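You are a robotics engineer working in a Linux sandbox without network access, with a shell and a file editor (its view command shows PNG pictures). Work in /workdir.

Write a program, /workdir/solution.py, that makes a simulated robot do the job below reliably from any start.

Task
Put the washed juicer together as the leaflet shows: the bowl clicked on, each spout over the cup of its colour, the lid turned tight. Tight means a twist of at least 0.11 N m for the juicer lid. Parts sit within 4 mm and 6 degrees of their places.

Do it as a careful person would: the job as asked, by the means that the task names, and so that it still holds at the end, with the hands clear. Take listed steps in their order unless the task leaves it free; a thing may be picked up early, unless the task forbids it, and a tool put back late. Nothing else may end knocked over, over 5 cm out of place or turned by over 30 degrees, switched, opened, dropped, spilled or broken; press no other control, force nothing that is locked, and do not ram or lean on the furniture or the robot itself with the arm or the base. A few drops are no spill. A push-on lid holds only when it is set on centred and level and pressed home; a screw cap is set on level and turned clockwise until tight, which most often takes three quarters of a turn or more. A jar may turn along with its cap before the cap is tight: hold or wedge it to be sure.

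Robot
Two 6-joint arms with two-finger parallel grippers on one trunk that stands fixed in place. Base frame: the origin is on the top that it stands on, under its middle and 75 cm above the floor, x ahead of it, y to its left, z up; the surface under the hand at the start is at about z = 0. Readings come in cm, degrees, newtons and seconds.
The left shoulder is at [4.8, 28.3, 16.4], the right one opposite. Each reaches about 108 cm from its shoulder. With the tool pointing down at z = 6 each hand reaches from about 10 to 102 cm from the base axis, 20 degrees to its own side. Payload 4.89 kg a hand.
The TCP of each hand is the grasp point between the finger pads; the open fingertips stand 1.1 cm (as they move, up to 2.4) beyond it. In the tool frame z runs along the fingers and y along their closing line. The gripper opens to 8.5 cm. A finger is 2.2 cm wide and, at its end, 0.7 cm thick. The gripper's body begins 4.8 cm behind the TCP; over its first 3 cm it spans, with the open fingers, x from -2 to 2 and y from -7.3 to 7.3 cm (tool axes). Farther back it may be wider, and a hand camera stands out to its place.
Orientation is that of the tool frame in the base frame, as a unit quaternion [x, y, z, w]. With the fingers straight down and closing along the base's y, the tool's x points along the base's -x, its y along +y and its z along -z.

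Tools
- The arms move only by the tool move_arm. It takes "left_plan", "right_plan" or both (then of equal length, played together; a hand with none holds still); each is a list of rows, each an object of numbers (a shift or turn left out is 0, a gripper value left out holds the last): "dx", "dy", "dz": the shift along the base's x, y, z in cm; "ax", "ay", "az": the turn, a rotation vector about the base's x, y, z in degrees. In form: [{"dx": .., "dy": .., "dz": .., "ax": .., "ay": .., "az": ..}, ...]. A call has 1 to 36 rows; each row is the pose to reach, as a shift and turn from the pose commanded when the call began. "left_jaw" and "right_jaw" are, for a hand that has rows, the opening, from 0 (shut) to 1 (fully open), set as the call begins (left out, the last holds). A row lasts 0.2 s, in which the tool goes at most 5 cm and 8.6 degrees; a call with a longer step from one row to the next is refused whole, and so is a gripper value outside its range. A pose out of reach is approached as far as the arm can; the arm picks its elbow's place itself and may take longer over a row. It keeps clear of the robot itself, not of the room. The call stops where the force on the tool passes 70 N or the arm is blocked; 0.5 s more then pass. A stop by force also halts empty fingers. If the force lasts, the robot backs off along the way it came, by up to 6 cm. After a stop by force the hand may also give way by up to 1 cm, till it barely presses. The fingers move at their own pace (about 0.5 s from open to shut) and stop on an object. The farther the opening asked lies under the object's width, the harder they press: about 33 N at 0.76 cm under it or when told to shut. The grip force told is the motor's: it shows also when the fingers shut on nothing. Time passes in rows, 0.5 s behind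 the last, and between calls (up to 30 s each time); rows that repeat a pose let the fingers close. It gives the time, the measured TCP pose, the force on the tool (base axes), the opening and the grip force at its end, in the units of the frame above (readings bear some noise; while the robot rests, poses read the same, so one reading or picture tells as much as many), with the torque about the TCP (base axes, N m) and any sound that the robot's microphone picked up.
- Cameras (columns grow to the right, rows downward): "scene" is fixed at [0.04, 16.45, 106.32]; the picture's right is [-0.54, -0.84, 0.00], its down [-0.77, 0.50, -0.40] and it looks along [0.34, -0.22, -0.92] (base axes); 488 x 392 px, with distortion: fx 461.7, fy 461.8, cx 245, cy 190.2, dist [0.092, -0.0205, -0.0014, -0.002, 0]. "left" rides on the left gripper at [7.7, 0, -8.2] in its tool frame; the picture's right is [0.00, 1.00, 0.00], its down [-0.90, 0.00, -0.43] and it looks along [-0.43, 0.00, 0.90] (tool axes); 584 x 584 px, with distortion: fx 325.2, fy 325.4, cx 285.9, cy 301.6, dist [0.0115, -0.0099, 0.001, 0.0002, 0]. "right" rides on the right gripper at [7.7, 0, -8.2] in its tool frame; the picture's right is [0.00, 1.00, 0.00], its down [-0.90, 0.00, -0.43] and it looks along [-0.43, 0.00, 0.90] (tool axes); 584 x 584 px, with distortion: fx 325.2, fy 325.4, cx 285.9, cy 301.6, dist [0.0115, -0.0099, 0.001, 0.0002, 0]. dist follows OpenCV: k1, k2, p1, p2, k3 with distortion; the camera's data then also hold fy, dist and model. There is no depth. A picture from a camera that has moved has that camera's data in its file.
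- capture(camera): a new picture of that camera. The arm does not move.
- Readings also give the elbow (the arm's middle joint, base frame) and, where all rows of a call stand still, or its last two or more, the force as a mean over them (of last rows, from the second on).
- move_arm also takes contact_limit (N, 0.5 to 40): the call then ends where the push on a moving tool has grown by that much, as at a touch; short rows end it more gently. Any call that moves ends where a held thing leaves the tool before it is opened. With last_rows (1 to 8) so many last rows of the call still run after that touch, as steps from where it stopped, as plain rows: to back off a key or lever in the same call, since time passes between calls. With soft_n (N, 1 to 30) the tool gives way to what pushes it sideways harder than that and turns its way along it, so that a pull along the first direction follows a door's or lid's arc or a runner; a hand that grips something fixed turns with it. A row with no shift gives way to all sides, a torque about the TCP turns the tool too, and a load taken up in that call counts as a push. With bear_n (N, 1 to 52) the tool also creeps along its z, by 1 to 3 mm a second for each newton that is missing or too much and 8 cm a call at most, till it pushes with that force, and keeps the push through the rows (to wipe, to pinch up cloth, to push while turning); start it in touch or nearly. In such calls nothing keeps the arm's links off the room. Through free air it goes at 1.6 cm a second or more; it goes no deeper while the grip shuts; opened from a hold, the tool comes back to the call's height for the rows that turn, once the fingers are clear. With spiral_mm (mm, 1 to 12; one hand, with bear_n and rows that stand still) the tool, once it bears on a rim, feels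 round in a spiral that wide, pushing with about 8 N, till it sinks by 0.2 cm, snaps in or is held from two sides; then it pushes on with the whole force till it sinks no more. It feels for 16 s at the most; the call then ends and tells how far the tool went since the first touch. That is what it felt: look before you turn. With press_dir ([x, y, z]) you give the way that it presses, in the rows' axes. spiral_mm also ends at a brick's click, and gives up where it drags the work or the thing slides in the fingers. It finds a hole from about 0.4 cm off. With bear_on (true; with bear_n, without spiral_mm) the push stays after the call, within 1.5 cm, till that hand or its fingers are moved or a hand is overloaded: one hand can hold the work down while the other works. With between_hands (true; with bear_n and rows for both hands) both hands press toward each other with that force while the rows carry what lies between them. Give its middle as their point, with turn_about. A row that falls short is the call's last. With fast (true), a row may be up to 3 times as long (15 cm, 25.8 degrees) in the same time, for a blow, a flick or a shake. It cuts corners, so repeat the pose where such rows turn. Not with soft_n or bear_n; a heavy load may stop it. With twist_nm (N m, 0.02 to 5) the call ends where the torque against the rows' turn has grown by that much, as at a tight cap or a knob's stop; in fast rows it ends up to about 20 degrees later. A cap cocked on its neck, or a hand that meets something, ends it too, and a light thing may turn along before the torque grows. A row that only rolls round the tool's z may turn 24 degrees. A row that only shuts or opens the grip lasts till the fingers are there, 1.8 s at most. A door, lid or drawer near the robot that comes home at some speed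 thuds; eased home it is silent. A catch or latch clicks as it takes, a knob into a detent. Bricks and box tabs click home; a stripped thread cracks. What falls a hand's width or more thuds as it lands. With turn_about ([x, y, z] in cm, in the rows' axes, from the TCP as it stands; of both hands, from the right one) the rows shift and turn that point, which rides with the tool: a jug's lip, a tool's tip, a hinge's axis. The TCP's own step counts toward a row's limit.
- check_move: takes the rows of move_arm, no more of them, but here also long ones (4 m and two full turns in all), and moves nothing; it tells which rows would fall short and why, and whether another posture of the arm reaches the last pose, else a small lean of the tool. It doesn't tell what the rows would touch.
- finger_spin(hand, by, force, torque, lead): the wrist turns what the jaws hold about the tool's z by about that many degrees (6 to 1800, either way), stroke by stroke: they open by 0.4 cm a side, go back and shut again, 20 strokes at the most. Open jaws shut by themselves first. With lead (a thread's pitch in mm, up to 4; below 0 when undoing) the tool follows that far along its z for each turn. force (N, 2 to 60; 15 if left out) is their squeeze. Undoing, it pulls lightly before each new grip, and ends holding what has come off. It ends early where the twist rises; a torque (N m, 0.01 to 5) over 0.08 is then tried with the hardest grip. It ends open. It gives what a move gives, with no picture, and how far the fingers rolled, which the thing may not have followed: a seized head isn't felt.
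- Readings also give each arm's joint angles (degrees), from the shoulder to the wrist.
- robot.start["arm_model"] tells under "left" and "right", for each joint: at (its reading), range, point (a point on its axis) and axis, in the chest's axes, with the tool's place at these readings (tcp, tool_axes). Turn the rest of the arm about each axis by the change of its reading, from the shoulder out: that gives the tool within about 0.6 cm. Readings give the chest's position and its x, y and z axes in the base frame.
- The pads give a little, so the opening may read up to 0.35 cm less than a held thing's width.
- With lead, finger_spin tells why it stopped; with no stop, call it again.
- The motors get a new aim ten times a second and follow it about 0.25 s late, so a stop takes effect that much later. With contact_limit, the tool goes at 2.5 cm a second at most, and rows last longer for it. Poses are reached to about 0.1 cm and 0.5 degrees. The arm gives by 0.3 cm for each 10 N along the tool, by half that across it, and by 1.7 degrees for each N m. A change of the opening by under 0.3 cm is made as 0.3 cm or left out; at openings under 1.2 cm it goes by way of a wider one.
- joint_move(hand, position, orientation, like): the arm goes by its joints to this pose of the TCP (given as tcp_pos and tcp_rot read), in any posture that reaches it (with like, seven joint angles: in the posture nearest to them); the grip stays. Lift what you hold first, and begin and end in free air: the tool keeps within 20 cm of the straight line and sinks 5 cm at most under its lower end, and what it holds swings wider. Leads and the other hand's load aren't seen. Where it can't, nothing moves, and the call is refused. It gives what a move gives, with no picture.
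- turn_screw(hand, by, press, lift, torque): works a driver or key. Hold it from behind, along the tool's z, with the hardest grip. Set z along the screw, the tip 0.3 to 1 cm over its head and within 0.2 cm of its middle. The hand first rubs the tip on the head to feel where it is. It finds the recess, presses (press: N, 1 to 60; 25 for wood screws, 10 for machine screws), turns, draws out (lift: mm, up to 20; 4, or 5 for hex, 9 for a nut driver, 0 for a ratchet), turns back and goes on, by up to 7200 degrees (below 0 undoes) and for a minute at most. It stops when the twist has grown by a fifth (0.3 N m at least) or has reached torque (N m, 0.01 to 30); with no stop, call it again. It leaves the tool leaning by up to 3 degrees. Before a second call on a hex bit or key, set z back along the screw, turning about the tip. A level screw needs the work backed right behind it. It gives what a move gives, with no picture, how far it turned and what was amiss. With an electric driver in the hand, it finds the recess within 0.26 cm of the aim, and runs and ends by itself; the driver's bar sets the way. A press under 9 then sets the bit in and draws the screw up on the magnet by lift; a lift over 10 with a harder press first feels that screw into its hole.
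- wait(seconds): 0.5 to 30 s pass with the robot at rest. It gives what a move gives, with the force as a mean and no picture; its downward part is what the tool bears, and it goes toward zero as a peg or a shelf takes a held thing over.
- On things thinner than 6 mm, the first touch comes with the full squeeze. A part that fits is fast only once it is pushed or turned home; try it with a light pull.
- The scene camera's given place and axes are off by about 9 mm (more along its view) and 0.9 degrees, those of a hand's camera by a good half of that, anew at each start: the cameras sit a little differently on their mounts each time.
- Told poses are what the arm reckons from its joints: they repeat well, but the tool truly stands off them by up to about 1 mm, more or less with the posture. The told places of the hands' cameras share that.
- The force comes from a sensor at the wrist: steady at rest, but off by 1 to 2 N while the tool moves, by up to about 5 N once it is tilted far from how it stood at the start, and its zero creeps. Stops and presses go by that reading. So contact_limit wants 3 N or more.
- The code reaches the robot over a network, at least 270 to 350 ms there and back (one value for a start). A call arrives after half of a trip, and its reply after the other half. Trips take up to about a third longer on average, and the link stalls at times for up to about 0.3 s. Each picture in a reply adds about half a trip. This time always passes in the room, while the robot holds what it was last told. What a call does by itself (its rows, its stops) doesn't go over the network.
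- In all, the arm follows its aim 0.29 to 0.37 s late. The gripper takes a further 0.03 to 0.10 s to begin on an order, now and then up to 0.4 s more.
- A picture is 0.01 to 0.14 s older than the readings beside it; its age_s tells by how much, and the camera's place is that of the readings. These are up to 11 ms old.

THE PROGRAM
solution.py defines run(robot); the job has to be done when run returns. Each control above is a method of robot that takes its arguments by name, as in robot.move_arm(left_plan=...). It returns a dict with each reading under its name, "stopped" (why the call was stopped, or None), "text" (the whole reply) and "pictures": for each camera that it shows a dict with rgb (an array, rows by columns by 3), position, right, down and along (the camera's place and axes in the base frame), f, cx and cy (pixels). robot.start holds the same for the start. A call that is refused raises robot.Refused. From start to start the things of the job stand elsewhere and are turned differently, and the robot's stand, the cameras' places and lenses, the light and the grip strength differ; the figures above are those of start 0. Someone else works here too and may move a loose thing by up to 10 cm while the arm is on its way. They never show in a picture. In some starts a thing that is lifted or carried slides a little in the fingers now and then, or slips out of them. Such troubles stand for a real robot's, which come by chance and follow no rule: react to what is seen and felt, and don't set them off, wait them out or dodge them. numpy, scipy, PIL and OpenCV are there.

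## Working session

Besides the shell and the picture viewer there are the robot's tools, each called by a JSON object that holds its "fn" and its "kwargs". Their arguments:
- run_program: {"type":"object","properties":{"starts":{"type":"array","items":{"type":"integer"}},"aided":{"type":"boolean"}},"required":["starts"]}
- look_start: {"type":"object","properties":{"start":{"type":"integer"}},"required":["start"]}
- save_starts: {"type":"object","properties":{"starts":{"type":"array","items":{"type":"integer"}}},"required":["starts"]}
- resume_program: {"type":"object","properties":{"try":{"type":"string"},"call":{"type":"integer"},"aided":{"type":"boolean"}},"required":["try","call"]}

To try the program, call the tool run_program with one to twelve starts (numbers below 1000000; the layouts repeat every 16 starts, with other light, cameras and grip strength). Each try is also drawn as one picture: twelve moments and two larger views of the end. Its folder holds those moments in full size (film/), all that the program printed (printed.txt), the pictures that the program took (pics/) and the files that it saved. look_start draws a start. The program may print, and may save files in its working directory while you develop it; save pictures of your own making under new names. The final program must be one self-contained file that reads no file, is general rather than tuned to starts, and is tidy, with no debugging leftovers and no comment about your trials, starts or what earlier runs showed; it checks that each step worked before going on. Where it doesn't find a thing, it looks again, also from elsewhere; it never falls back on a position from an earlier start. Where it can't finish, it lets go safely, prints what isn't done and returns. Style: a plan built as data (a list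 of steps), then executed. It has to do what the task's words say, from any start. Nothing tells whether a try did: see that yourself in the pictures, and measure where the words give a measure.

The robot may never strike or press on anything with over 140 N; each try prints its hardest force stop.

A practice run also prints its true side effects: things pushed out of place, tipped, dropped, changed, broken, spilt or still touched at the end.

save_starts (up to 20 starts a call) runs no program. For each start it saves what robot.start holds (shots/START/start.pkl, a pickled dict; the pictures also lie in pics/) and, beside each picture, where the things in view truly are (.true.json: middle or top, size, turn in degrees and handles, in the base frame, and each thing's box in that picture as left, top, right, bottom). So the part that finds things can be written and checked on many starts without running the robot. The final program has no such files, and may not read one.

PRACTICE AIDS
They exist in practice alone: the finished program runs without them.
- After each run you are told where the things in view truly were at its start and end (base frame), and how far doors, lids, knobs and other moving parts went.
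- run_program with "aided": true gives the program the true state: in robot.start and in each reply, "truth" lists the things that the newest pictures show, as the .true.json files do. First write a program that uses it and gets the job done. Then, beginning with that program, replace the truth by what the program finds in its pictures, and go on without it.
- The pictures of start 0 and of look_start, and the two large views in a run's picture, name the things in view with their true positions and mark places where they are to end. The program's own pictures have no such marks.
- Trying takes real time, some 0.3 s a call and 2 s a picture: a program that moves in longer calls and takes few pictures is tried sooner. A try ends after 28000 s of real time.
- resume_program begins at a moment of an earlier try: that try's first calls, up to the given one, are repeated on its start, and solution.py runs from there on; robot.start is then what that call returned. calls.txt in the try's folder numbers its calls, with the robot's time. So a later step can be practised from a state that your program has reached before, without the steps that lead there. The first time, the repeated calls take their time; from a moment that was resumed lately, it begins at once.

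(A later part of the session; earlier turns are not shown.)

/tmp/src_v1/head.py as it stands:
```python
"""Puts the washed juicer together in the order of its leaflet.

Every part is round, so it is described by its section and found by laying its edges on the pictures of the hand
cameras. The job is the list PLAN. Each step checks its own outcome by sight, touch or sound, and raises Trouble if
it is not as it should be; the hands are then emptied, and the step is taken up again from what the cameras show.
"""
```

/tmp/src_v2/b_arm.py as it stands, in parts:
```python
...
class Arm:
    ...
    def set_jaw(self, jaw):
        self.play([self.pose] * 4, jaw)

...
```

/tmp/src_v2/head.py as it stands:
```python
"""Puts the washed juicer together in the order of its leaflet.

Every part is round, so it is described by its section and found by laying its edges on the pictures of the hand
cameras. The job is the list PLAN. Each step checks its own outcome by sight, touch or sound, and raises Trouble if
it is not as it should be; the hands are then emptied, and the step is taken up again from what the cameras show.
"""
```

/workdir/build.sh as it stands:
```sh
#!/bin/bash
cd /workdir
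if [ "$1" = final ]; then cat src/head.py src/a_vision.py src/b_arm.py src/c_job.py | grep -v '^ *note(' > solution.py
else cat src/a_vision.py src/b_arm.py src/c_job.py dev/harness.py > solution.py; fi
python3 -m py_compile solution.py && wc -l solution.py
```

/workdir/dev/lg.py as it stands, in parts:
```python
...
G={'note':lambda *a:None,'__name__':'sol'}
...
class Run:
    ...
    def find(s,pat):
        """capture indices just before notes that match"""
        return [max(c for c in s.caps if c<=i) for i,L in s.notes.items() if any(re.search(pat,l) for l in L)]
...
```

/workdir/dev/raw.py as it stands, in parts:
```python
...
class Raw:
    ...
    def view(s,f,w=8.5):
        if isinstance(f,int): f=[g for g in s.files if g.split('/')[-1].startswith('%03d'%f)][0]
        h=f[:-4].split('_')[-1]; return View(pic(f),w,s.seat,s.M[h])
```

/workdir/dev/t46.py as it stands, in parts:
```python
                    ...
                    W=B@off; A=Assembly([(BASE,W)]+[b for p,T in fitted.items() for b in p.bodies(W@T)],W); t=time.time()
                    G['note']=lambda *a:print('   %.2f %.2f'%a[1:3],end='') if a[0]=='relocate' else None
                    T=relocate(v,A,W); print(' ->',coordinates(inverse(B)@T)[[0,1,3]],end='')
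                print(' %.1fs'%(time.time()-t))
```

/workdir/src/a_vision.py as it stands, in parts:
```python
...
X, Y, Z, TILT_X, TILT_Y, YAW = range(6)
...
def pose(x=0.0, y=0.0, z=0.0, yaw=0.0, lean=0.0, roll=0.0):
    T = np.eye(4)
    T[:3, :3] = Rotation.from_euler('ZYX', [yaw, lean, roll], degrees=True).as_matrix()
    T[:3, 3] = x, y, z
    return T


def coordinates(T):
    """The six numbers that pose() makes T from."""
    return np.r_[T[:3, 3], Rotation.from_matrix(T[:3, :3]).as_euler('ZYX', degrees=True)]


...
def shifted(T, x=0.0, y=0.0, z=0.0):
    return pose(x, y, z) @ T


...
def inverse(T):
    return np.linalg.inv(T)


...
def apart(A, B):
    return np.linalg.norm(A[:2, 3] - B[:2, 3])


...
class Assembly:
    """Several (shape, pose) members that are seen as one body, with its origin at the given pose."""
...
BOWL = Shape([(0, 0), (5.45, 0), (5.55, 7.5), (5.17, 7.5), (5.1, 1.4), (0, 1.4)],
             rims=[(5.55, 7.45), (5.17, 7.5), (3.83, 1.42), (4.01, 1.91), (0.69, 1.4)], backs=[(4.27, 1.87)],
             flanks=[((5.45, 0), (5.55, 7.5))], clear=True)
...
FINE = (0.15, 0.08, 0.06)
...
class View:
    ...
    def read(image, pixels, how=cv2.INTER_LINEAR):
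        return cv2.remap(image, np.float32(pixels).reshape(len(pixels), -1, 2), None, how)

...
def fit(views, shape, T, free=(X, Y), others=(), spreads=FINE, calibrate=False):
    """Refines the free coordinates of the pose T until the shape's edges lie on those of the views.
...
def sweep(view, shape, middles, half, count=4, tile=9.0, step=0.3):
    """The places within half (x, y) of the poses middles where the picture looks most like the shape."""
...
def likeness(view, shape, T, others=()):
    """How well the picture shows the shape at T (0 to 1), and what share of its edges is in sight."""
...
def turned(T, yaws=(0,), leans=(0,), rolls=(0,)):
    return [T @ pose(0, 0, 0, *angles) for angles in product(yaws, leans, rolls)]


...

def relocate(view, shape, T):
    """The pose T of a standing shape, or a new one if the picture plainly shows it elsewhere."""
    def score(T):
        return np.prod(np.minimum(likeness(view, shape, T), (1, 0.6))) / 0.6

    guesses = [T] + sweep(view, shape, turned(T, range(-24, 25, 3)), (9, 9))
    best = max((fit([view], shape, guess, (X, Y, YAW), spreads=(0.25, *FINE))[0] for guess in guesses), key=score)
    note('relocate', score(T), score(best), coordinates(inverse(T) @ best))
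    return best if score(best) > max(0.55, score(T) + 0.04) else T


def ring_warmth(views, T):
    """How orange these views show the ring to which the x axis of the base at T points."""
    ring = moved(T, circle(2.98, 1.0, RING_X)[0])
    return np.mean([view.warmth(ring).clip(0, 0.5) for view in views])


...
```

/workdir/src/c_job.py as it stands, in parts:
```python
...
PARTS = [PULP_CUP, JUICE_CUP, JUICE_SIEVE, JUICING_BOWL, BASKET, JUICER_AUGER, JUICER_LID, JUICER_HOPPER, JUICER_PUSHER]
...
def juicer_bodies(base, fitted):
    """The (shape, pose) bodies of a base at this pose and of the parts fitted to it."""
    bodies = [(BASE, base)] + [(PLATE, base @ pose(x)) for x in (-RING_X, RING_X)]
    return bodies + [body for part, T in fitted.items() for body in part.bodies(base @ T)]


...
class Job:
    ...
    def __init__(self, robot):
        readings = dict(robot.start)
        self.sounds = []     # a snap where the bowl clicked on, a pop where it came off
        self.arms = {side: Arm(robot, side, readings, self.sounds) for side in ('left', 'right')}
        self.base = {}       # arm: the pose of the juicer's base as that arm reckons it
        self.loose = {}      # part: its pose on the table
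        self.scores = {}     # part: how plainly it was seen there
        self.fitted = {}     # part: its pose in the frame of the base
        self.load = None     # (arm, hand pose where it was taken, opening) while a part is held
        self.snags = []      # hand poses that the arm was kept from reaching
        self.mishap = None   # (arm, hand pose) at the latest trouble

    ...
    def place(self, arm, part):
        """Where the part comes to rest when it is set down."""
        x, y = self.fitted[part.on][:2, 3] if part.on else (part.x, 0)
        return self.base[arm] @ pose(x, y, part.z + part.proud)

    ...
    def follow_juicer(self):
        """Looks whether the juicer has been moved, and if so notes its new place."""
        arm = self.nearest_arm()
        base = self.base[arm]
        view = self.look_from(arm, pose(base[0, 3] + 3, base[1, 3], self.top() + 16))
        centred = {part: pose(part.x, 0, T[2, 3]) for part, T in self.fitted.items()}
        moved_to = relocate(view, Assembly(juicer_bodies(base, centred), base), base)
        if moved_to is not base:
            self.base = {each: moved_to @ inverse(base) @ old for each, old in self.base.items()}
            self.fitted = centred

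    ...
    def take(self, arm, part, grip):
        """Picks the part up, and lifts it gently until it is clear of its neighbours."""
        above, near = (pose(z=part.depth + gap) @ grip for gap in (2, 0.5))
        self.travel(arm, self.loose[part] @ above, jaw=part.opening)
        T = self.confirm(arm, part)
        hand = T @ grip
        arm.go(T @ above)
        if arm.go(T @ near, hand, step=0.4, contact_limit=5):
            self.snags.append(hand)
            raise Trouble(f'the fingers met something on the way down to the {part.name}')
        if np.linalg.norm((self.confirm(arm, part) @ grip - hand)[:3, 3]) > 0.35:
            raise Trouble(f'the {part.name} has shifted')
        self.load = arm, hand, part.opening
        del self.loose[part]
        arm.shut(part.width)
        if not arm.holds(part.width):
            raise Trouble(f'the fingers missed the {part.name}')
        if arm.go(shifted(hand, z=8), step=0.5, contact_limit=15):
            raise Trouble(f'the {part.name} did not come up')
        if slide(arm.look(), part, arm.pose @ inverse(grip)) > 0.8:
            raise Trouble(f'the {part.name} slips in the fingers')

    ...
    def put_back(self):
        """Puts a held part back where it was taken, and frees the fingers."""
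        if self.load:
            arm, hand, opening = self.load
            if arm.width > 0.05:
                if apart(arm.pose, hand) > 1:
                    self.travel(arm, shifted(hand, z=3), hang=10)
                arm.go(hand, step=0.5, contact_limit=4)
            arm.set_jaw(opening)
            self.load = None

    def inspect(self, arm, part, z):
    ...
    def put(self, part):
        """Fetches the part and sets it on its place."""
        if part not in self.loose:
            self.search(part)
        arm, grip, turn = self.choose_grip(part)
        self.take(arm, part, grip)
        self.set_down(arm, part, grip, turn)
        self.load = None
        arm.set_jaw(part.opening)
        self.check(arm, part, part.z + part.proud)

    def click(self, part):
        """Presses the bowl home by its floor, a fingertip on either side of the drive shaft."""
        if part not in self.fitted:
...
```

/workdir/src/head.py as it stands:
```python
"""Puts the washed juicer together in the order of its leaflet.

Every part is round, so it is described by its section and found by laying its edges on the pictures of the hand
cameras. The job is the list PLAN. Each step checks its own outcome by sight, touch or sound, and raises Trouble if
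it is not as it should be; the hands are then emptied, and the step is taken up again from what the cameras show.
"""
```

```bash
cd /workdir; python3 - <<'E'
def rep(s,a,b):
    assert s.count(a)==1,(s.count(a),a); return s.replace(a,b)
p='src/a_vision.py'; s=open(p).read()
a=s.index("def relocate("); b=s.index("def ring_warmth")
s=s[:a]+'''def relocate(view, shape, T, others):
    """The pose T of a standing shape, or a new one if the picture plainly shows it elsewhere."""
    def score(T):
        return np.prod(np.minimum(likeness(view, shape, T, others), (1, 0.3))) / 0.3

    guesses = [T] + sweep(view, shape, turned(T, range(-24, 25, 3)), (9, 9))
    best = max((fit([view], shape, guess, (X, Y, YAW), others, (0.25, *FINE))[0] for guess in guesses), key=score)
    note('relocate', score(T), score(best), coordinates(inverse(T) @ best))
    return best if score(best) > max(0.55, score(T) + 0.04) else T


'''+s[b:]
open(p,'w').write(s)
p='src/c_job.py'; s=open(p).read()
s=rep(s,'''        moved_to = relocate(view, Assembly(juicer_bodies(base, centred), base), base)
''','''        others = [(part.shape, T) for part, T in self.loose.items()]
        moved_to = relocate(view, Assembly(juicer_bodies(base, centred), base), base, others)
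''')
s=rep(s,"# (arm, hand pose where it was taken, opening) while a part is held","# (arm, part, its pose where it was taken, grip) while a part is held")
s=rep(s,'''        self.load = arm, hand, part.opening
        del self.loose[part]
''','''        self.load = arm, part, T, grip
        del self.loose[part]
''')
s=rep(s,'''            arm, hand, opening = self.load
''','''            arm, part, T, grip = self.load
            hand = T @ grip
''')
s=rep(s,'''            arm.set_jaw(opening)
            self.load = None
''','''            arm.set_jaw(part.opening)
            self.load = None
            if apart(T, self.place(arm, part)) < 2:  # on the juicer, where no search of the table would find it
                self.loose[part] = T
''')
open(p,'w').write(s)
E
cat > dev/t51.py <<'E'
from raw import *
r=Run('030_start83'); G['note']=lambda *a:print('  %.2f %.2f'%a[1:3],end='') if a[0]=='relocate' else None
for c in r.find('^relocate')[:4]:
    v=r.view(c); B=r.base[v.side]; W=shifted(B,.3,.3)@pose(yaw=2); oth=[(BOWL,B@pose(z=8.1))]
    A=Assembly(juicer_bodies(W,{p:pose(p.x,0,p.z) for p in PARTS[:3]}),W)
    for S in(W,B):
        T=relocate(v,A,S,oth); print(' ',likeness(v,A,T,oth)[1].round(2),coordinates(inverse(B)@T)[[0,1,3]],end='')
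    print()
E
cd dev; python3 t51.py; sed -i 's/T=relocate(v,A,W)/T=relocate(v,A,W,[])/' t46.py; timeout 500 python3 t46.py | paste - - | cut -c1-150 | awk 'NR%3==0'
```

```text
  0.58 0.70  0.6 [-0.22  0.08  0.14]  0.67 0.70  0.59 [-0.  0. -0.]
  0.59 0.70  0.59 [-0.21  0.06  0.15]  0.66 0.70  0.59 [-0.21  0.06  0.15]
  0.60 0.71  0.59 [-0.22  0.08  0.08]  0.66 0.71  0.59 [-0.22  0.08  0.09]
  0.65 0.75  0.55 [-0.21  0.07  0.03]  0.70 0.75  0.55 [-0.21  0.06  0.03]
023_start47 306 8	   0.78 0.79 -> [ 0.  0. -0.]   0.66 0.79 -> [-0.01  0.08 -0.1 ]   0.03 0.79 -> [-0.01  0.08 -0.1 ] 3.9s
023_start52 210 6	   0.82 0.83 -> [0. 0. 0.]   0.73 0.83 -> [ 0.03 -0.04 -0.02]   0.08 0.83 -> [ 0.03 -0.04 -0.02] 2.7s
023_start56 68 1	   0.88 0.88 -> [-0.  0.  0.]   0.71 0.88 -> [-0.02  0.01 -0.11]   0.12 0.88 -> [-0.02  0.01 -0.1 ] 0.7s
024_start64 118 3	   0.84 0.84 -> [ 0.  0. -0.]   0.66 0.84 -> [-0.    0.01 -0.01]   0.05 0.84 -> [-0.    0.01 -0.01] 1.2s
024_start70 138 4	   0.78 0.78 -> [ 0.  0. -0.]   0.67 0.78 -> [ 0.01 -0.01  0.35]   0.09 0.78 -> [ 0.01 -0.01  0.35] 1.9s
026_start64 261 8	   0.80 0.80 -> [ 0. -0. -0.]   0.72 0.80 -> [ 0.    0.03 -0.18]   -0.06 0.80 -> [ 0.    0.04 -0.17] 4.1s
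029_start74 105 2	   0.86 0.87 -> [ 0.  0. -0.]   0.73 0.87 -> [ 0.02 -0.04  0.01]   0.31 0.87 -> [ 0.02 -0.04  0.01] 0.8s
029_start77 173 3	   0.86 0.87 -> [-0. -0.  0.]   0.72 0.87 -> [-0.01 -0.08 -0.18]   0.06 0.87 -> [-0.01 -0.08 -0.18] 1.1s
029_start82 201 6	   0.74 0.75 -> [-0.  0.  0.]   0.63 0.75 -> [-0.    0.08 -0.17]   -0.00 0.75 -> [-0.    0.08 -0.17] 2.6s
029_start84 256 7	   0.82 0.82 -> [ 0. -0. -0.]   0.68 0.82 -> [ 0.06 -0.01 -0.1 ]   -0.03 0.82 -> [ 0.06 -0.01 -0.09] 3.2s
```

```bash
cd /workdir; ./build.sh && cat dev/inject.py >> solution.py; python3 -m py_compile solution.py
```

```text
1224 solution.py
```

{"fn": "run_program", "kwargs": {"starts": [83], "aided": true}}

```text
start 83: the program ran to its end; ended at 656 s after 355 calls; force stops 0; side effects: none; picture: runs/031_start83/film.png
truly, at the start (base frame, cm): juicer base middle [39.5, -0.6, 5.5], turned -180.0 degrees; juice cup middle [29.6, -22.3, 3.4], turned 51.0 degrees; pulp cup middle [45.4, -39.4, 3.4], turned -92.0 degrees; juice sieve middle [36.3, -37.7, 1.4], turned -92.0 degrees; hopper middle [22.2, 35.2, 2.1], turned -82.0 degrees; strainer basket middle [25.4, -35.8, 4.1], turned 84.0 degrees; auger middle [31.7, 20.3, 4.1], turned -91.0 degrees; pusher middle [22.8, 22.0, 4.4], turned -91.0 degrees; juicing bowl middle [42.8, 27.6, 4.2], turned -91.0 degrees; juicer lid middle [43.2, -25.1, 4.2], turned -92.0 degrees; square bowl middle [52.8, 53.1, 17.1], turned -81.0 degrees; wire rack middle [58.3, 60.0, 8.6], turned -93.0 degrees; square bowl middle [62.5, 65.3, 17.1], turned -85.0 degrees; square bowl middle [53.1, 66.2, 17.2], turned -99.0 degrees; square bowl middle [61.2, 31.5, 2.2], turned -100.0 degrees; juicer leaflet middle [61.8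, -31.6, 13.3], turned -90.0 degrees
truly, at the end (base frame, cm): juicer base middle [39.5, -0.6, 5.5], turned -180.0 degrees; juice cup middle [29.9, -0.7, 3.7], turned 52.0 degrees; pulp cup middle [49.2, -0.7, 3.7], turned -92.0 degrees; juice sieve middle [29.8, -0.8, 6.8], turned -90.0 degrees; hopper middle [39.4, -0.6, 22.5], turned -98.0 degrees; pusher middle [39.5, -0.7, 21.4], turned -91.0 degrees; juicing bowl middle [39.4, -0.6, 11.8], turned -179.0 degrees; juicer lid middle [39.5, -0.6, 18.5], turned 89.0 degrees; square bowl middle [52.8, 53.1, 17.1], turned -81.0 degrees; square bowl middle [53.1, 66.2, 17.2], turned -99.0 degrees; blue tray middle [34.7, -30.6, 0.6], turned -92.0 degrees; teal tray middle [34.3, 27.8, 0.6], turned -91.0 degrees; wire rack middle [58.3, 60.0, 8.6], turned -93.0 degrees; juicer leaflet middle [61.8, -31.6, 13.3], turned -90.0 degrees; square bowl middle [62.5, 65.3, 17.1], turned -85.0 degrees
corrupting 0.3 0.3 2
Trouble: the bowl is not home.
Trouble: the hopper is not where it was.
The juicer is put together.
```

```bash
cd /workdir; ./build.sh final; awk 'length>120{print FILENAME": "FNR": "length}' solution.py; grep -n "note(\|truth\|open(\|pickle" solution.py; python3 - <<'E'
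import ast,re
s=open('/workdir/solution.py').read(); t=ast.parse(s)
names=set()
for n in ast.walk(t):
    if isinstance(n,(ast.FunctionDef,ast.ClassDef)): names.add(n.name)
    elif isinstance(n,ast.Name) and isinstance(n.ctx,ast.Store): names.add(n.id)
    elif isinstance(n,ast.alias): names.add(n.asname or n.name)
print([x for x in names if len(re.findall(r'\b%s\b'%re.escape(x),s))<2])
E
(cd dev; timeout 300 python3 mock.py 7 | head -2); cp solution.py /tmp/final_v2.py; diff /tmp/final_v1.py solution.py | grep '^>' | cut -c3- | head -150
```

```text
1183 solution.py
[]
Trouble: the pusher was not found.
Trouble: the pusher was not found.
UPRIGHT, LEANING = (X, Y, Z), (X, Y, Z, TILT_X, TILT_Y)
def sweep(view, shape, middles, half, count=4, tile=9.0, step=0.3):
    """The places within half (x, y) of the poses middles where the picture looks most like the shape."""
    for middle, corner in product(middles, grid(*half, 0, step=tile)):
def tipped(shape, T, angles):
    """The shape at T, tipped about its middle by each pair of these angles."""
    middle = pose(z=shape.height / 2)
    return [each @ inverse(middle) for each in turned(T @ middle, leans=angles, rolls=angles)]


def relocate(view, shape, T, others):
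        return np.prod(np.minimum(likeness(view, shape, T, others), (1, 0.3))) / 0.3
    guesses = [T] + sweep(view, shape, turned(T, range(-24, 25, 3)), (9, 9))
    best = max((fit([view], shape, guess, (X, Y, YAW), others, (0.25, *FINE))[0] for guess in guesses), key=score)
    return best if score(best) > max(0.55, score(T) + 0.04) else T


def ring_warmth(views, T):
    """How orange these views show the ring to which the x axis of the base at T points."""
    ring = moved(T, circle(2.98, 1.0, RING_X)[0])
    return np.mean([view.warmth(ring).clip(0, 0.5) for view in views])
    """The pose of the juicer's base in the picture, or None."""
    for T in sweep(view, MOTOR, [pose(*view.camera()[:2, 3])], (27, 27), count=3):
        T = max(turned(T, range(0, 360, 3)), key=lambda T: ring_warmth([view], T))
    """Corrects the camera's mount from views of the base. Returns its pose (x toward the orange ring), or None."""
    T = max(turned(pose(x[6], x[7], 0, x[8]), (0, 180)), key=lambda T: ring_warmth(views, T))
    T = fit(views, BASE, T, (X, Y, YAW), spreads=(0.1, 0.06, 0.05, 0.05), calibrate=True)[0]
    if min(likeness(view, BASE, T)[0] for view in views) < 0.55 or ring_warmth(views, T) < 0.1:
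def sighting(views, part, guess, free, others):
    """How plainly the views show the part on the table at about this pose (0 to 1), and its pose there."""
    shape = part.shape
    T, found = fit(views, shape, guess, free, others)
    scores, shares = np.array([likeness(view, shape, T, others) for view in views]).T
    rim = moved(T, np.vstack([circle(0.9 * r, z)[0] for r, z in shape.section if r and z == shape.height]))
    warmth = np.concatenate([view.warmth(rim)[view.in_sight(rim)] for view in views])
    orange = (warmth > 0.15).sum() > len(warmth) / 2
    lowest = moved(T, circle(*shape.section[1])[0])[:, 2].min()
    if orange != part.orange or not -0.4 < lowest < 1:
        return 0.0, T
    return (found + scores @ shares / max(shares.sum(), 1.5)) / 2, T


def standing(views, part, others):
    """The sightings of the part standing upright."""
        for T in sweep(view, part.shape, [pose(*view.camera()[:2, 3] + (9, 0), 0.4)], (27, 27)):
    return [sighting(views, part, settle(views, part.shape, [T], (0.6, 0.6, 0.4)), UPRIGHT, others) for T in guesses]


def leaning(views, part, others, spot):
    """The sightings of the part leaning on something near this spot (x, y), as it may after a fall."""
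    shape = part.shape
    stances = [pose(*spot, 0.4 + shape.section[1, 0] * np.sin(np.radians(tilt)), yaw, tilt)
               for tilt in (10, 20, 30) for yaw in range(0, 360, 600 // tilt)]
    guesses = [settle(views, shape, tipped(shape, T, (-5, 0, 5)), (0.6, 0.6, 1.0))
               for view in views for T in sweep(view, shape, stances, (9, 9), count=2)]
    hits = [sighting(views, part, T, LEANING, others) for T in guesses]
    return [(score, T) for score, T in hits if tilt_of(T) > 4]
    kept, lower = fit([view], part.shape, T, UPRIGHT)[0], shifted(T, z=-part.depth / 2)
    seen = reconsider([view], part.shape, kept, [lower], (0.4, 0.4, part.depth / 2), UPRIGHT)[0]
def juicer_bodies(base, fitted):
    """The (shape, pose) bodies of a base at this pose and of the parts fitted to it."""
    bodies = [(BASE, base)] + [(PLATE, base @ pose(x)) for x in (-RING_X, RING_X)]
    return bodies + [body for part, T in fitted.items() for body in part.bodies(base @ T)]


        self.load = None     # (arm, part, its pose where it was taken, grip) while a part is held
        return juicer_bodies(self.base[arm], {part: T for part, T in self.fitted.items() if part is not but})
    def compare_bases(self):
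        """Has both hands look for the base anew unless they agree on where its rings are."""
        left, right = self.base.values()
        if max(apart(left @ pose(x), right @ pose(x)) for x in (-RING_X, RING_X)) > 0.6:
            for side in self.arms:
                self.learn_base(side)
            raise Trouble('the hands found the base at different places')

    def survey(self, side, spots=NEAR_SPOTS, lost=None):
        """Looks over one side of the table from these spots (ahead, aside) and notes the parts that stand there.

        A part that is lost may also lean near where the latest trouble came up.
        """
        hits += [(*hit, part) for part in PARTS if part not in self.fitted for hit in standing(views, part, taken)]
        if lost and self.mishap:
            hits += [(*hit, lost) for hit in leaning(views, lost, taken, self.mishap[1][:2, 3])]
            vacant = not any(overlap((part.shape, T), body) for body in taken)
            if score >= part.plain and part not in self.loose and vacant:
            self.survey(side, spots, part)
        """Looks at a loose part from close by. Returns its pose."""
        free = LEANING if tilt_of(before) > 3 else UPRIGHT
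        T = fit([view], part.shape, settle([view], part.shape, [before], (3, 3, 0.2), others), free, others)[0]
        return T

    def expect_juicer(self, arm, view, load):
        """Makes sure that the view shows the juicer at its place, as far as the (shape, pose) load doesn't hide it."""
        base = self.base[arm]
        score, share = likeness(view, Assembly(self.juicer(arm), base), base, [load])
        if score < 0.3 and share > 0.2:
            raise Trouble('the juicer is not where it was')
        centred = {part: pose(part.x, 0, T[2, 3]) for part, T in self.fitted.items()}
        others = [(part.shape, T) for part, T in self.loose.items()]
        moved_to = relocate(view, Assembly(juicer_bodies(base, centred), base), base, others)
        if moved_to is not base:
            self.base = {each: moved_to @ inverse(base) @ old for each, old in self.base.items()}
            self.fitted = centred
        least = min(room, arm.shoulder_room(hand, around + part.bodies(at)), points[:, 2].min() - 0.3)
        if least < 0.2 or abs(yaw_of(hand)) > 120 or over_spout:
                + 5 * snags + 0.15 * apart(hand, self.base[arm]) + abs(yaw_of(hand)) / 60 + tilt_of(hand) / 10)
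        above, near = (pose(z=part.depth + gap) @ grip for gap in (2, 0.5))
        self.travel(arm, self.loose[part] @ above, jaw=part.opening)
        T = self.confirm(arm, part)
        hand = T @ grip
        arm.go(T @ above)
        if arm.go(T @ near, hand, step=0.4, contact_limit=5):
        if np.linalg.norm((self.confirm(arm, part) @ grip - hand)[:3, 3]) > 0.35:
        self.load = arm, part, T, grip
            goal, views = shifted(high, *6 * heading(yaw_of(high))), []
            for _ in range(2):
                views.append(self.look_from(arm, goal, hang))
                held = in_hand(views, part, taken)
                self.expect_juicer(arm, views[-1], (part.shape, views[-1].hand @ held))
                goal = hand(held, hover)
            held = shifted(held, *offset)
            arm, part, T, grip = self.load
            hand = T @ grip
            arm.set_jaw(part.opening)
            if apart(T, self.place(arm, part)) < 2:  # on the juicer, where no search of the table would find it
                self.loose[part] = T
            T, score = reconsider(views, part.shape, T, rivals, (1.2, 1.2, 1.2), LEANING, others)
    ('make sure where the base stands', Job.compare_bases),
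```

```bash
cd /workdir; cmp solution.py /tmp/final_v2.py && echo same; wc -l solution.py; ls shots/7/pics/; grep -l pusher shots/7/pics/*.true.json; ls runs
```

```text
same
1183 solution.py
000_left.json
000_left.png
000_left.true.json
000_right.json
000_right.png
000_right.true.json
000_scene.json
000_scene.png
000_scene.true.json
012_start16
012_start17
012_start18
012_start20
012_start21
012_start23
012_start25
012_start26
012_start27
012_start29
012_start30
012_start38
018_start20
018_start23
018_start38
019_start32
019_start33
019_start34
019_start35
019_start36
019_start37
019_start39
019_start40
019_start41
019_start42
019_start43
019_start44
020_start32
021_start32
022_start32
023_start32
023_start37
023_start39
023_start45
023_start46
023_start47
023_start49
023_start50
023_start51
023_start52
023_start54
023_start56
024_start57
024_start58
024_start59
024_start60
024_start61
024_start62
024_start63
024_start64
024_start65
024_start69
024_start70
024_start71
025_start72
025_start73
025_start74
025_start77
025_start79
025_start82
025_start83
025_start84
026_start64
026_start75
027_start100
027_start101
027_start102
027_start103
027_start104
027_start105
027_start106
027_start107
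027_start96
027_start97
027_start98
027_start99
028_start108
028_start109
028_start110
028_start111
028_start112
028_start113
028_start114
028_start115
028_start116
028_start117
028_start118
028_start119
029_start72
029_start73
029_start74
029_start77
029_start79
029_start82
029_start83
029_start84
030_start119
030_start72
030_start77
030_start79
030_start83
030_start84
031_start83
```

```bash
cd /workdir; sed -n 1,420p solution.py
```

```text
"""Puts the washed juicer together in the order of its leaflet.

Every part is round, so it is described by its section and found by laying its edges on the pictures of the hand
cameras. The job is the list PLAN. Each step checks its own outcome by sight, touch or sound, and raises Trouble if
it is not as it should be; the hands are then emptied, and the step is taken up again from what the cameras show.
"""

import copy
import re
from dataclasses import dataclass
from itertools import product

import cv2
import numpy as np
from scipy.optimize import least_squares
from scipy.spatial.transform import Rotation

# ---------------------------------------------------------------- poses (4 x 4 matrices; cm, degrees)

X, Y, Z, TILT_X, TILT_Y, YAW = range(6)
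UPRIGHT, LEANING = (X, Y, Z), (X, Y, Z, TILT_X, TILT_Y)


def pose(x=0.0, y=0.0, z=0.0, yaw=0.0, lean=0.0, roll=0.0):
    T = np.eye(4)
    T[:3, :3] = Rotation.from_euler('ZYX', [yaw, lean, roll], degrees=True).as_matrix()
    T[:3, 3] = x, y, z
    return T


def coordinates(T):
    """The six numbers that pose() makes T from."""
    return np.r_[T[:3, 3], Rotation.from_matrix(T[:3, :3]).as_euler('ZYX', degrees=True)]


def nudged(T, change):
    """T shifted by change[:3] and turned about its own origin by the rotation vector change[3:]."""
    T = T.copy()
    T[:3, :3] = cv2.Rodrigues(np.radians(np.array(change[3:], float)))[0] @ T[:3, :3]
    T[:3, 3] += change[:3]
    return T


def shifted(T, x=0.0, y=0.0, z=0.0):
    return pose(x, y, z) @ T


def moved(T, points):
    return points @ T[:3, :3].T + T[:3, 3]


def inverse(T):
    return np.linalg.inv(T)


def heading(angle):
    return np.array([np.cos(np.radians(angle)), np.sin(np.radians(angle))])


def yaw_of(T):
    return np.degrees(np.arctan2(T[1, 0], T[0, 0]))


def tilt_of(T):
    return np.degrees(np.arccos(np.clip(T[2, 2], -1, 1)))


def apart(A, B):
    return np.linalg.norm(A[:2, 3] - B[:2, 3])


# ---------------------------------------------------------------- shapes


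def circle(r, z, x=0.0):
    """Points and tangents of a level circle."""
    a = np.linspace(0, 2 * np.pi, int(20 + 8 * r), endpoint=False)
    return np.c_[x + r * np.cos(a), r * np.sin(a), 0 * a + z], np.c_[-np.sin(a), np.cos(a), 0 * a]


def line(start, end):
    """Points and tangents of a straight edge."""
    run = np.subtract(end, start)
    length = np.linalg.norm(run)
    steps = np.linspace(0.1, 0.9, int(5 + 1.5 * length))[:, None]
    return start + steps * run, np.tile(run / length, (len(steps), 1))


class Shape:
    """A round body that stands on its origin.

    section: its outline as (radius, height) corners; rims: the corners that show as circles;
    backs: those that show only on the side away from the camera; flanks: the stretches of the
    outline that show as silhouettes; pipes: (start, end, radius) of tubes on it; extra: any other edges.
    """

    def __init__(self, section, rims, backs=(), flanks=(), pipes=(), extra=(), clear=False):
        self.section, self.flanks, self.pipes, self.clear = np.array(section, float), flanks, pipes, clear
        self.radius, self.height = self.section.max(0)
        self.curves = [circle(*rim) for rim in rims] + list(extra)
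        self.backs = [circle(*rim) for rim in backs]
        self.solid = np.zeros((260, 140), np.uint8)
        cv2.fillPoly(self.solid, [np.int32(self.section * 20)], 1)
        self.solid[:, 1:] = cv2.erode(self.solid, np.ones((3, 3)), borderValue=0)[:, 1:]

    def edges(self, eye):
        """Points and tangents of all edges, with the silhouettes as seen from eye."""
        curves = list(self.curves)
        for points, tangents in self.backs:
            away = (points * (eye - points))[:, :2].sum(1) < 0
            curves.append((points[away], tangents[away]))
        for (r0, z0), (r1, z1) in self.flanks:
            grazing = (r0 + (r1 - r0) / (z1 - z0) * (eye[2] - z0)) / (np.hypot(*eye[:2]) + 1e-9)
            for side in (-1, 1) if abs(grazing) < 0.9 else ():
                out = heading(np.degrees(np.arctan2(eye[1], eye[0]) + side * np.arccos(grazing)))
                curves.append(line([*(r0 * out), z0], [*(r1 * out), z1]))
        for start, end, radius in self.pipes:
            out = np.cross(np.subtract(end, start), eye - start)
            out *= radius / np.linalg.norm(out)
            curves += [line(start + side * out, end + side * out) for side in (-1, 1)]
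        return [np.vstack(column) for column in zip(*curves)]

    def hides(self, points, eye):
        """Which of the points this body hides from eye."""
        ray = eye - points
        ray /= np.linalg.norm(ray, axis=1)[:, None]
        nearest = ((np.array([0, 0, self.height / 2]) - points) * ray).sum(1)
        half = np.hypot(self.radius, self.height / 2)
        along = np.maximum(nearest[:, None] + np.arange(-half, half, 0.12), 0.2)
        x, y, z = (np.float32(points[:, [i]] + along * ray[:, [i]]) * 20 for i in range(3))
        return cv2.remap(self.solid, np.hypot(x, y), z, cv2.INTER_NEAREST).any(1)

    def room(self, points):
        """How far the points stay from this body and from the space under it."""
        beyond = np.c_[np.hypot(points[:, 0], points[:, 1]), points[:, 2]][:, None] - self.section
        return np.linalg.norm(beyond.clip(0), axis=2).min()


class Assembly:
    """Several (shape, pose) members that are seen as one body, with its origin at the given pose."""

    clear = False

    def __init__(self, members, origin):
        self.members = [(shape, inverse(origin) @ T) for shape, T in members if shape.curves]
        self.height = max(T[2, 3] + shape.height for shape, T in members)

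    def edges(self, eye):
        curves = []
        for shape, T in self.members:
            points, tangents = shape.edges(moved(inverse(T), eye))
            curves.append((moved(T, points), tangents @ T[:3, :3].T))
        return [np.vstack(column) for column in zip(*curves)]

    def hides(self, points, eye):
        return np.any([shape.hides(moved(inverse(T), points), moved(inverse(T), eye)) for shape, T in self.members], 0)


RING_X = 9.79
BASE = Shape([(0, 0), (6.2, 0), (6.2, 5.5), (5.75, 7.95), (3.1, 7.95), (3.0, 8.7), (0.5, 8.7), (0.5, 11), (0, 11)],
             rims=[(3.08, 7.98)], backs=[(3.04, 8.55)],
             extra=[circle(r, 1.09, x) for r in (2.85, 3.12) for x in (-RING_X, RING_X)]
             + [line((x0, y, 0.54), (x1, y, 0.54)) for x0, x1 in ((-11.5, -5), (5, 9.5)) for y in (-3.99, 3.99)]
             + [line((-13.48, -2, 0.54), (-13.48, 2, 0.54))])
MOTOR = Shape(BASE.section, rims=[(3.08, 7.98), (5.65, 7.9), (6.2, 0.6)], backs=[(3.04, 8.55)],
              flanks=[((6.2, 0.6), (6.2, 5.5))])
PLATE = Shape([(0, 0), (3.8, 0), (3.8, 0.5), (0, 0.5)], rims=[])
CUP = Shape([(0, 0), (2.54, 0), (2.89, 6), (2.67, 6), (2.38, 0.38), (0, 0.38)],
            rims=[(2.54, 0), (2.89, 6), (2.67, 6), (2.38, 0.38)], flanks=[((2.54, 0), (2.89, 6))])
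SIEVE = Shape([(0, 0), (2.1, 0), (2.4, 0.85), (2.95, 0.85), (2.95, 2), (2.62, 2), (1.88, 0.3), (0, 0.3)],
              rims=[(2.94, 0.85), (2.95, 1.99), (2.62, 1.98), (1.88, 0.31)])
BOWL = Shape([(0, 0), (5.45, 0), (5.55, 7.5), (5.17, 7.5), (5.1, 1.4), (0, 1.4)],
             rims=[(5.55, 7.45), (5.17, 7.5), (3.83, 1.42), (4.01, 1.91), (0.69, 1.4)], backs=[(4.27, 1.87)],
             flanks=[((5.45, 0), (5.55, 7.5))], clear=True)
SPOUTS = Shape([(0, 0), (5.55, 0), (5.55, 7.5), (0, 7.5)], rims=[],
               pipes=[((5.7, 0, 2.25), (7.2, 0, 2.05), 0.62), ((7.2, 0, 2.05), (8.3, 0, 1.4), 0.62)],
               extra=[line((-6.1, y, 2.9), (-8.55, y, 2.3)) for y in (-1.23, 1.23)]
               + [line((-8.65, -1.2, 2.2), (-8.65, 1.2, 2.2))])
SPOUT_ROOM = Shape([(0, 0), (1.7, 0), (1.7, 3.2), (0, 3.2)], rims=[])
STRAINER = Shape([(3.26, 0), (3.65, 0), (4.7, 6.1), (4.93, 6.1), (4.93, 7.3), (4.5, 7.3), (4.4, 6.1)],
                 rims=[(3.26, 0), (3.65, 0), (4.93, 6.1), (4.92, 7.29), (4.5, 7.3)], flanks=[((3.65, 0), (4.7, 6.1))])
AUGER = Shape([(0, 0), (3.04, 0), (3.04, 0.45), (1.72, 5.17), (0.82, 5.35), (0.82, 7.4), (0, 7.4)],
              rims=[(3.04, 0), (1.72, 5.17), (0.87, 5.33), (0.81, 7.37)], backs=[(3.05, 0.45)],
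              flanks=[((0.82, 5.35), (0.82, 7.4))])
LID = Shape([(0, 0), (6.1, 0), (6.1, 0.76), (5.42, 2.77), (2.26, 2.8), (2.26, 5.6), (2.65, 5.8), (2.65, 6.1),
             (2.26, 6.1), (2.26, 7.5), (0, 7.5)],
            rims=[(6.1, 0), (6.1, 0.76), (5.42, 2.77), (2.66, 5.8), (2.64, 6.09), (2.26, 7.45), (1.98, 7.46)],
            flanks=[((2.26, 2.9), (2.26, 5.6))])
HOPPER = Shape([(2.3, 0), (2.65, 0), (2.65, 1.1), (4.55, 2.35), (4.56, 3.3), (4.22, 3.3), (4.2, 2.4), (2.28, 1.27)],
               rims=[(2.3, 0.2), (4.52, 2.36), (4.56, 3.27), (4.23, 3.27), (4.2, 2.37), (2.28, 1.27)])
PUSHER = Shape([(0, 0), (1.69, 0), (1.69, 4.75), (2.22, 4.75), (2.22, 5.15), (1.25, 5.15), (1.25, 8), (0, 8)],
               rims=[(1.69, 0.03), (2.22, 4.75), (2.21, 5.15), (1.18, 5.15), (1.05, 8.0)], backs=[(1.27, 7.75)],
               flanks=[((1.69, 0), (1.69, 4.75)), ((1.2, 5.15), (1.27, 7.7))])


def fingertip(width):
    """How far the fingertips stand beyond the TCP at this opening."""
    return 2.4 - 5.715 * (1 - np.sqrt(1 - (width / 11.43 - 0.105) ** 2))


def gripper_blocks(width):
    """The gripper as convex blocks in the hand's frame, each given by its corners."""
    tip, y = fingertip(width), width / 2
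    pad = [(1.15, y - 0.05, tip), (1.15, y + 0.8, tip), (1.15, y - 0.05, tip - 3.9), (1.15, y + 1.3, tip - 3.9)]
    links = [(1.4, y + 0.4, tip - 3.7), (1.4, y + 2.0, tip - 3.5), (2.0, y + 0.3, tip - 4.3), (1.4, y + 2.5, tip - 4.2),
             (1.4, 4.6 + 0.6 * y, -6), (2.0, 0.4 * y, -7)]
    return [np.array([(front * x, side * y, -z) for x, y, z in block for front in (-1, 1)])
            for block in (pad, links) for side in (-1, 1)]


def shows_spout(held):
    """Whether the hand's camera has a spout well in view when the bowl is held at this pose."""
    spouts = moved(held, np.array([(x, 0, 2.0) for x in (-7.3, 7.3)]))
    return abs(min(spouts, key=lambda spout: spout[0])[1]) < 7


def hand_points(width):
    """Points on the outside of the gripper, its camera and the wrist, in the hand's frame."""
    camera = [(x, y, z) for x, z in ((-10, 7.5), (-5.8, 6)) for y in (-2.5, 0, 2.5)]
    return np.vstack(gripper_blocks(width) + [camera] + [circle(4.5, z)[0][::5] for z in (8, 13, 18, 23)])


# ---------------------------------------------------------------- pictures

FINE = (0.15, 0.08, 0.06)


def told_camera(picture):
    T = pose(*picture['position'])
    T[:3, :3] = Rotation.from_matrix(np.array([picture['right'], picture['down'], picture['along']]).T).as_matrix()
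    return T


class View:
    """One picture of a hand camera.

    seat is the camera's told pose on the hand, and mount the correction to it, shared by all that camera's views.
    """

    def __init__(self, picture, width, seat, mount):
        self.told, self.mount = told_camera(picture), mount
        self.hand = self.told @ inverse(seat)
        self.focal = np.array([picture['f'], picture.get('fy', picture['f'])])
        self.centre = np.array([picture['cx'], picture['cy']])
        lens = np.array([[self.focal[0], 0, self.centre[0]], [0, self.focal[1], self.centre[1]], [0, 0, 1]])
        size = picture['rgb'].shape[1::-1]
        maps = cv2.initUndistortRectifyMap(lens, np.array(picture.get('dist', [0.0] * 5)), None, lens, size, cv2.CV_32F)
        rgb = cv2.remap(np.float32(picture['rgb']) / 255, *maps, cv2.INTER_CUBIC, borderMode=cv2.BORDER_REPLICATE)
        self.rgb = cv2.GaussianBlur(rgb.clip(0, 1), (0, 0), 0.7)
        self.tone = np.sqrt(self.rgb + 0.02)

        # How clearly an edge runs through each pixel, and which way, as a vector at twice its angle.
        gx, gy = (cv2.Sobel(self.tone, -1, *order) / 8 for order in ((1, 0), (0, 1)))
        xx, yy, xy = (cv2.GaussianBlur((a * b).sum(2), (0, 0), 1.0) for a, b in ((gx, gx), (gy, gy), (gx, gy)))
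        self.faint = 0.004 + 1.5 * np.sqrt(np.percentile(xx + yy, 30))
        self.grain = np.dstack([yy - xx, -2 * xy]) / (xx + yy + self.faint ** 2)[..., None]

        self.open = np.zeros(size[::-1], np.uint8)
        self.open[4:-4, 4:-4] = 1
        for block in gripper_blocks(width):
            cv2.fillConvexPoly(self.open, cv2.convexHull(np.int32(self.pixels(moved(self.hand, block)))), 0)
        self.open = cv2.erode(self.open, np.ones((5, 5)))
        self.grain *= self.open[..., None]

    def within(self, frame):
        """The same view, with places given in this frame."""
        view = copy.copy(self)
        view.told = inverse(frame) @ self.told
        return view

    def camera(self, change=0.0):
        return self.told @ nudged(np.eye(4), self.mount + change)

    def pixels(self, points, change=0.0):
        seen = moved(inverse(self.camera(change)), points)
        return seen[..., :2] / np.maximum(seen[..., 2:], 0.5) * self.focal + self.centre

    @staticmethod
    def read(image, pixels, how=cv2.INTER_LINEAR):
        return cv2.remap(image, np.float32(pixels).reshape(len(pixels), -1, 2), None, how)

    def in_sight(self, points, bodies=()):
        """Which of the points lie in the picture, hidden neither by the gripper nor by a (shape, pose) of bodies."""
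        seen = self.read(self.open, self.pixels(points), cv2.INTER_NEAREST)[:, 0] > 0
        for shape, T in bodies:
            if seen.any():
                back = inverse(T)
                seen[seen] = ~shape.hides(moved(back, points[seen]), moved(back, self.camera()[:3, 3]))
        return seen

    def outline(self, shape, T):
        """Points and tangents of those edges of the shape at T that it does not hide itself."""
        eye = moved(inverse(T), self.camera()[:3, 3])
        points, tangents = shape.edges(eye)
        keep = shape.clear | ~shape.hides(points, eye)
        return moved(T, points[keep]), tangents[keep] @ T[:3, :3].T

    def agreement(self, points, tangents, shifts):
        """For each shift of these edges, how well the picture's edges run along them (0 to 1)."""
        back = inverse(self.camera())
        seen = np.float32(moved(back, points))[None] + np.float32(shifts @ back[:3, :3].T)[:, None]
        way = np.float32(tangents @ back[:3, :3].T)
        depth = np.maximum(seen[..., 2], 0.5)
        u, v = seen[..., 0] / depth, seen[..., 1] / depth
        du, dv = way[:, 0] - u * way[:, 2], way[:, 1] - v * way[:, 2]
        (fx, fy), (cx, cy) = np.float32(self.focal), np.float32(self.centre)
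        u, v = u * fx + cx, v * fy + cy
        grain = cv2.remap(self.grain, u, v, cv2.INTER_LINEAR)
        match = (grain[..., 0] * (du * du - dv * dv) + grain[..., 1] * 2 * du * dv) / (du * du + dv * dv + 1e-9)
        shown = cv2.remap(self.open, u, v, cv2.INTER_NEAREST).sum(1)
        return match.sum(1) / np.maximum(shown, 0.6 * len(points))

    def edges_across(self, pixels, normals, reach):
        """Offsets and strengths of the edges that cross the normals through these pixels."""
        steps = np.arange(-reach - 1, reach + 1.1, 0.5)
        lines = pixels[:, None] + steps[:, None] * normals[:, None]
        sideways = normals[:, None, ::-1] * (1, -1)
        tone = sum(self.read(self.tone, lines + k * sideways, cv2.INTER_CUBIC) for k in (-1, 0, 1)) / 3
        slope = np.linalg.norm(tone[:, 2:] - tone[:, :-2], axis=2)
        before, here, after = slope[:, :-2], slope[:, 1:-1], slope[:, 2:]
        peak = (here >= before) & (here > after)
        offsets = steps[2:-2] + peak * 0.25 * (before - after) / np.minimum(before - 2 * here + after, -1e-9)
        return offsets, peak * here ** 2 / (here ** 2 + (2.5 * self.faint) ** 2)

    def warmth(self, points):
        """How orange the picture is at these points: about 0 for grey, over 0.3 for orange and brown."""
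        red, _, blue = self.read(self.rgb, self.pixels(points))[:, 0].T
        return (red - blue) / (red + blue + 0.04)


def fit(views, shape, T, free=(X, Y), others=(), spreads=FINE, calibrate=False):
    """Refines the free coordinates of the pose T until the shape's edges lie on those of the views.

    Edges count as far off as the spreads say (cm). With calibrate the camera's mount is refined too.
    Returns the pose and the share of the edges in sight that were found.
    """
    changes = np.eye(12)[list(free) + [6, 7, 8, 9, 10, 11] * calibrate]
    stiffness = np.diag(changes @ ([1, 1, 1, 0.05, 0.05, 0.05] + [1] * 6))
    found = 0.0
    for spread in spreads:
        rates, offsets, strengths, widths = [], [], [], []
        scale = max(view.focal[0] / np.linalg.norm(view.camera()[:3, 3] - T[:3, 3] - T[:3, 2] * shape.height / 2)
                    for view in views)
        for view in views:
            points, tangents = view.outline(shape, T)
            seen = view.in_sight(points, others)
            if seen.sum() < 8:
                continue
            points, pixels = points[seen], view.pixels(points[seen])
            normals = (view.pixels(points + 0.01 * tangents[seen]) - pixels)[:, ::-1] * (1, -1)
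            normals /= np.linalg.norm(normals, axis=1)[:, None] + 1e-12
            own = moved(inverse(T), points)
            varied = [view.pixels(moved(nudged(T, 0.01 * c[:6]), own), 0.01 * c[6:]) for c in changes]
            rates.append(((varied - pixels) * normals).sum(2).T / 0.01)
            offset, strength = view.edges_across(pixels, normals, np.ceil(2.5 * spread * scale + 1))
            offsets.append(offset)
            strengths.append(strength)
            distance = np.linalg.norm(points - view.camera()[:3, 3], axis=1)
            widths.append(np.maximum(spread * view.focal[0] / distance, 0.6))
        if not rates:
            return T, 0.0
        rates, offsets, strengths, widths = map(np.concatenate, (rates, offsets, strengths, widths))
        step = np.zeros(len(changes))
        for _ in range(10):
            pull = strengths * np.exp(-0.5 * ((offsets - (rates @ step)[:, None]) / widths[:, None]) ** 2)
            total = pull.sum(1) + 1e-9
            weight = total / (total + 0.2)
            aim = (pull * offsets).sum(1) / total
            step = np.linalg.solve(rates.T * weight @ rates + stiffness, rates.T @ (weight * aim))
        change = step @ changes
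        T, found = nudged(T, change[:6]), np.minimum(total, 1).mean()
        views[0].mount += change[6:]
    return T, found


def grid(*halves, step):
    """Shifts that fill a box of these half widths."""
    axes = [np.arange(-round(half / step), round(half / step) + 1) * step for half in halves]
    return np.stack(np.meshgrid(*axes, indexing='ij'), -1).reshape(-1, len(halves))


def sweep(view, shape, middles, half, count=4, tile=9.0, step=0.3):
    """The places within half (x, y) of the poses middles where the picture looks most like the shape."""
    shifts = grid(tile / 2, tile / 2, 0, step=step)
    hits = []
    for middle, corner in product(middles, grid(*half, 0, step=tile)):
        T = shifted(middle, *corner)
        if view.in_sight(moved(T, grid(4, 4, 0, step=4) + (0, 0, shape.height / 2))).any():
            points, tangents = view.outline(shape, T)
            score = view.agreement(points[::2], tangents[::2], shifts)
            hits.append((score.max(), shifted(T, *shifts[score.argmax()])))
    best = []
    for score, T in sorted(hits, key=lambda hit: -hit[0]):
        if len(best) < count and all(apart(T, other) > 2 for other in best):
            best.append(T)
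    return best


def likeness(view, shape, T, others=()):
    """How well the picture shows the shape at T (0 to 1), and what share of its edges is in sight."""
    points, tangents = view.outline(shape, T)
    seen = view.in_sight(points, others) if len(points) else np.zeros(1, bool)
    if seen.sum() < 8:
        return 0.0, 0.0
    return float(view.agreement(points[seen], tangents[seen], np.zeros((1, 3)))[0]), seen.mean()


def settle(views, shape, poses, half, others=()):
    """The pose, within half (x, y, z) of one of these poses, where the pictures are most like the shape."""
    shifts = grid(*half, step=0.2)
    best, top = poses[0], 0.0
    for T in poses:
        score = np.zeros(len(shifts))
        for view in views:
            points, tangents = view.outline(shape, T)
            seen = view.in_sight(points, others)
            if seen.sum() >= 8:
                score += view.agreement(points[seen], tangents[seen], shifts)
        if score.max() > top:
            best, top = shifted(T, *shifts[score.argmax()]), score.max()
```

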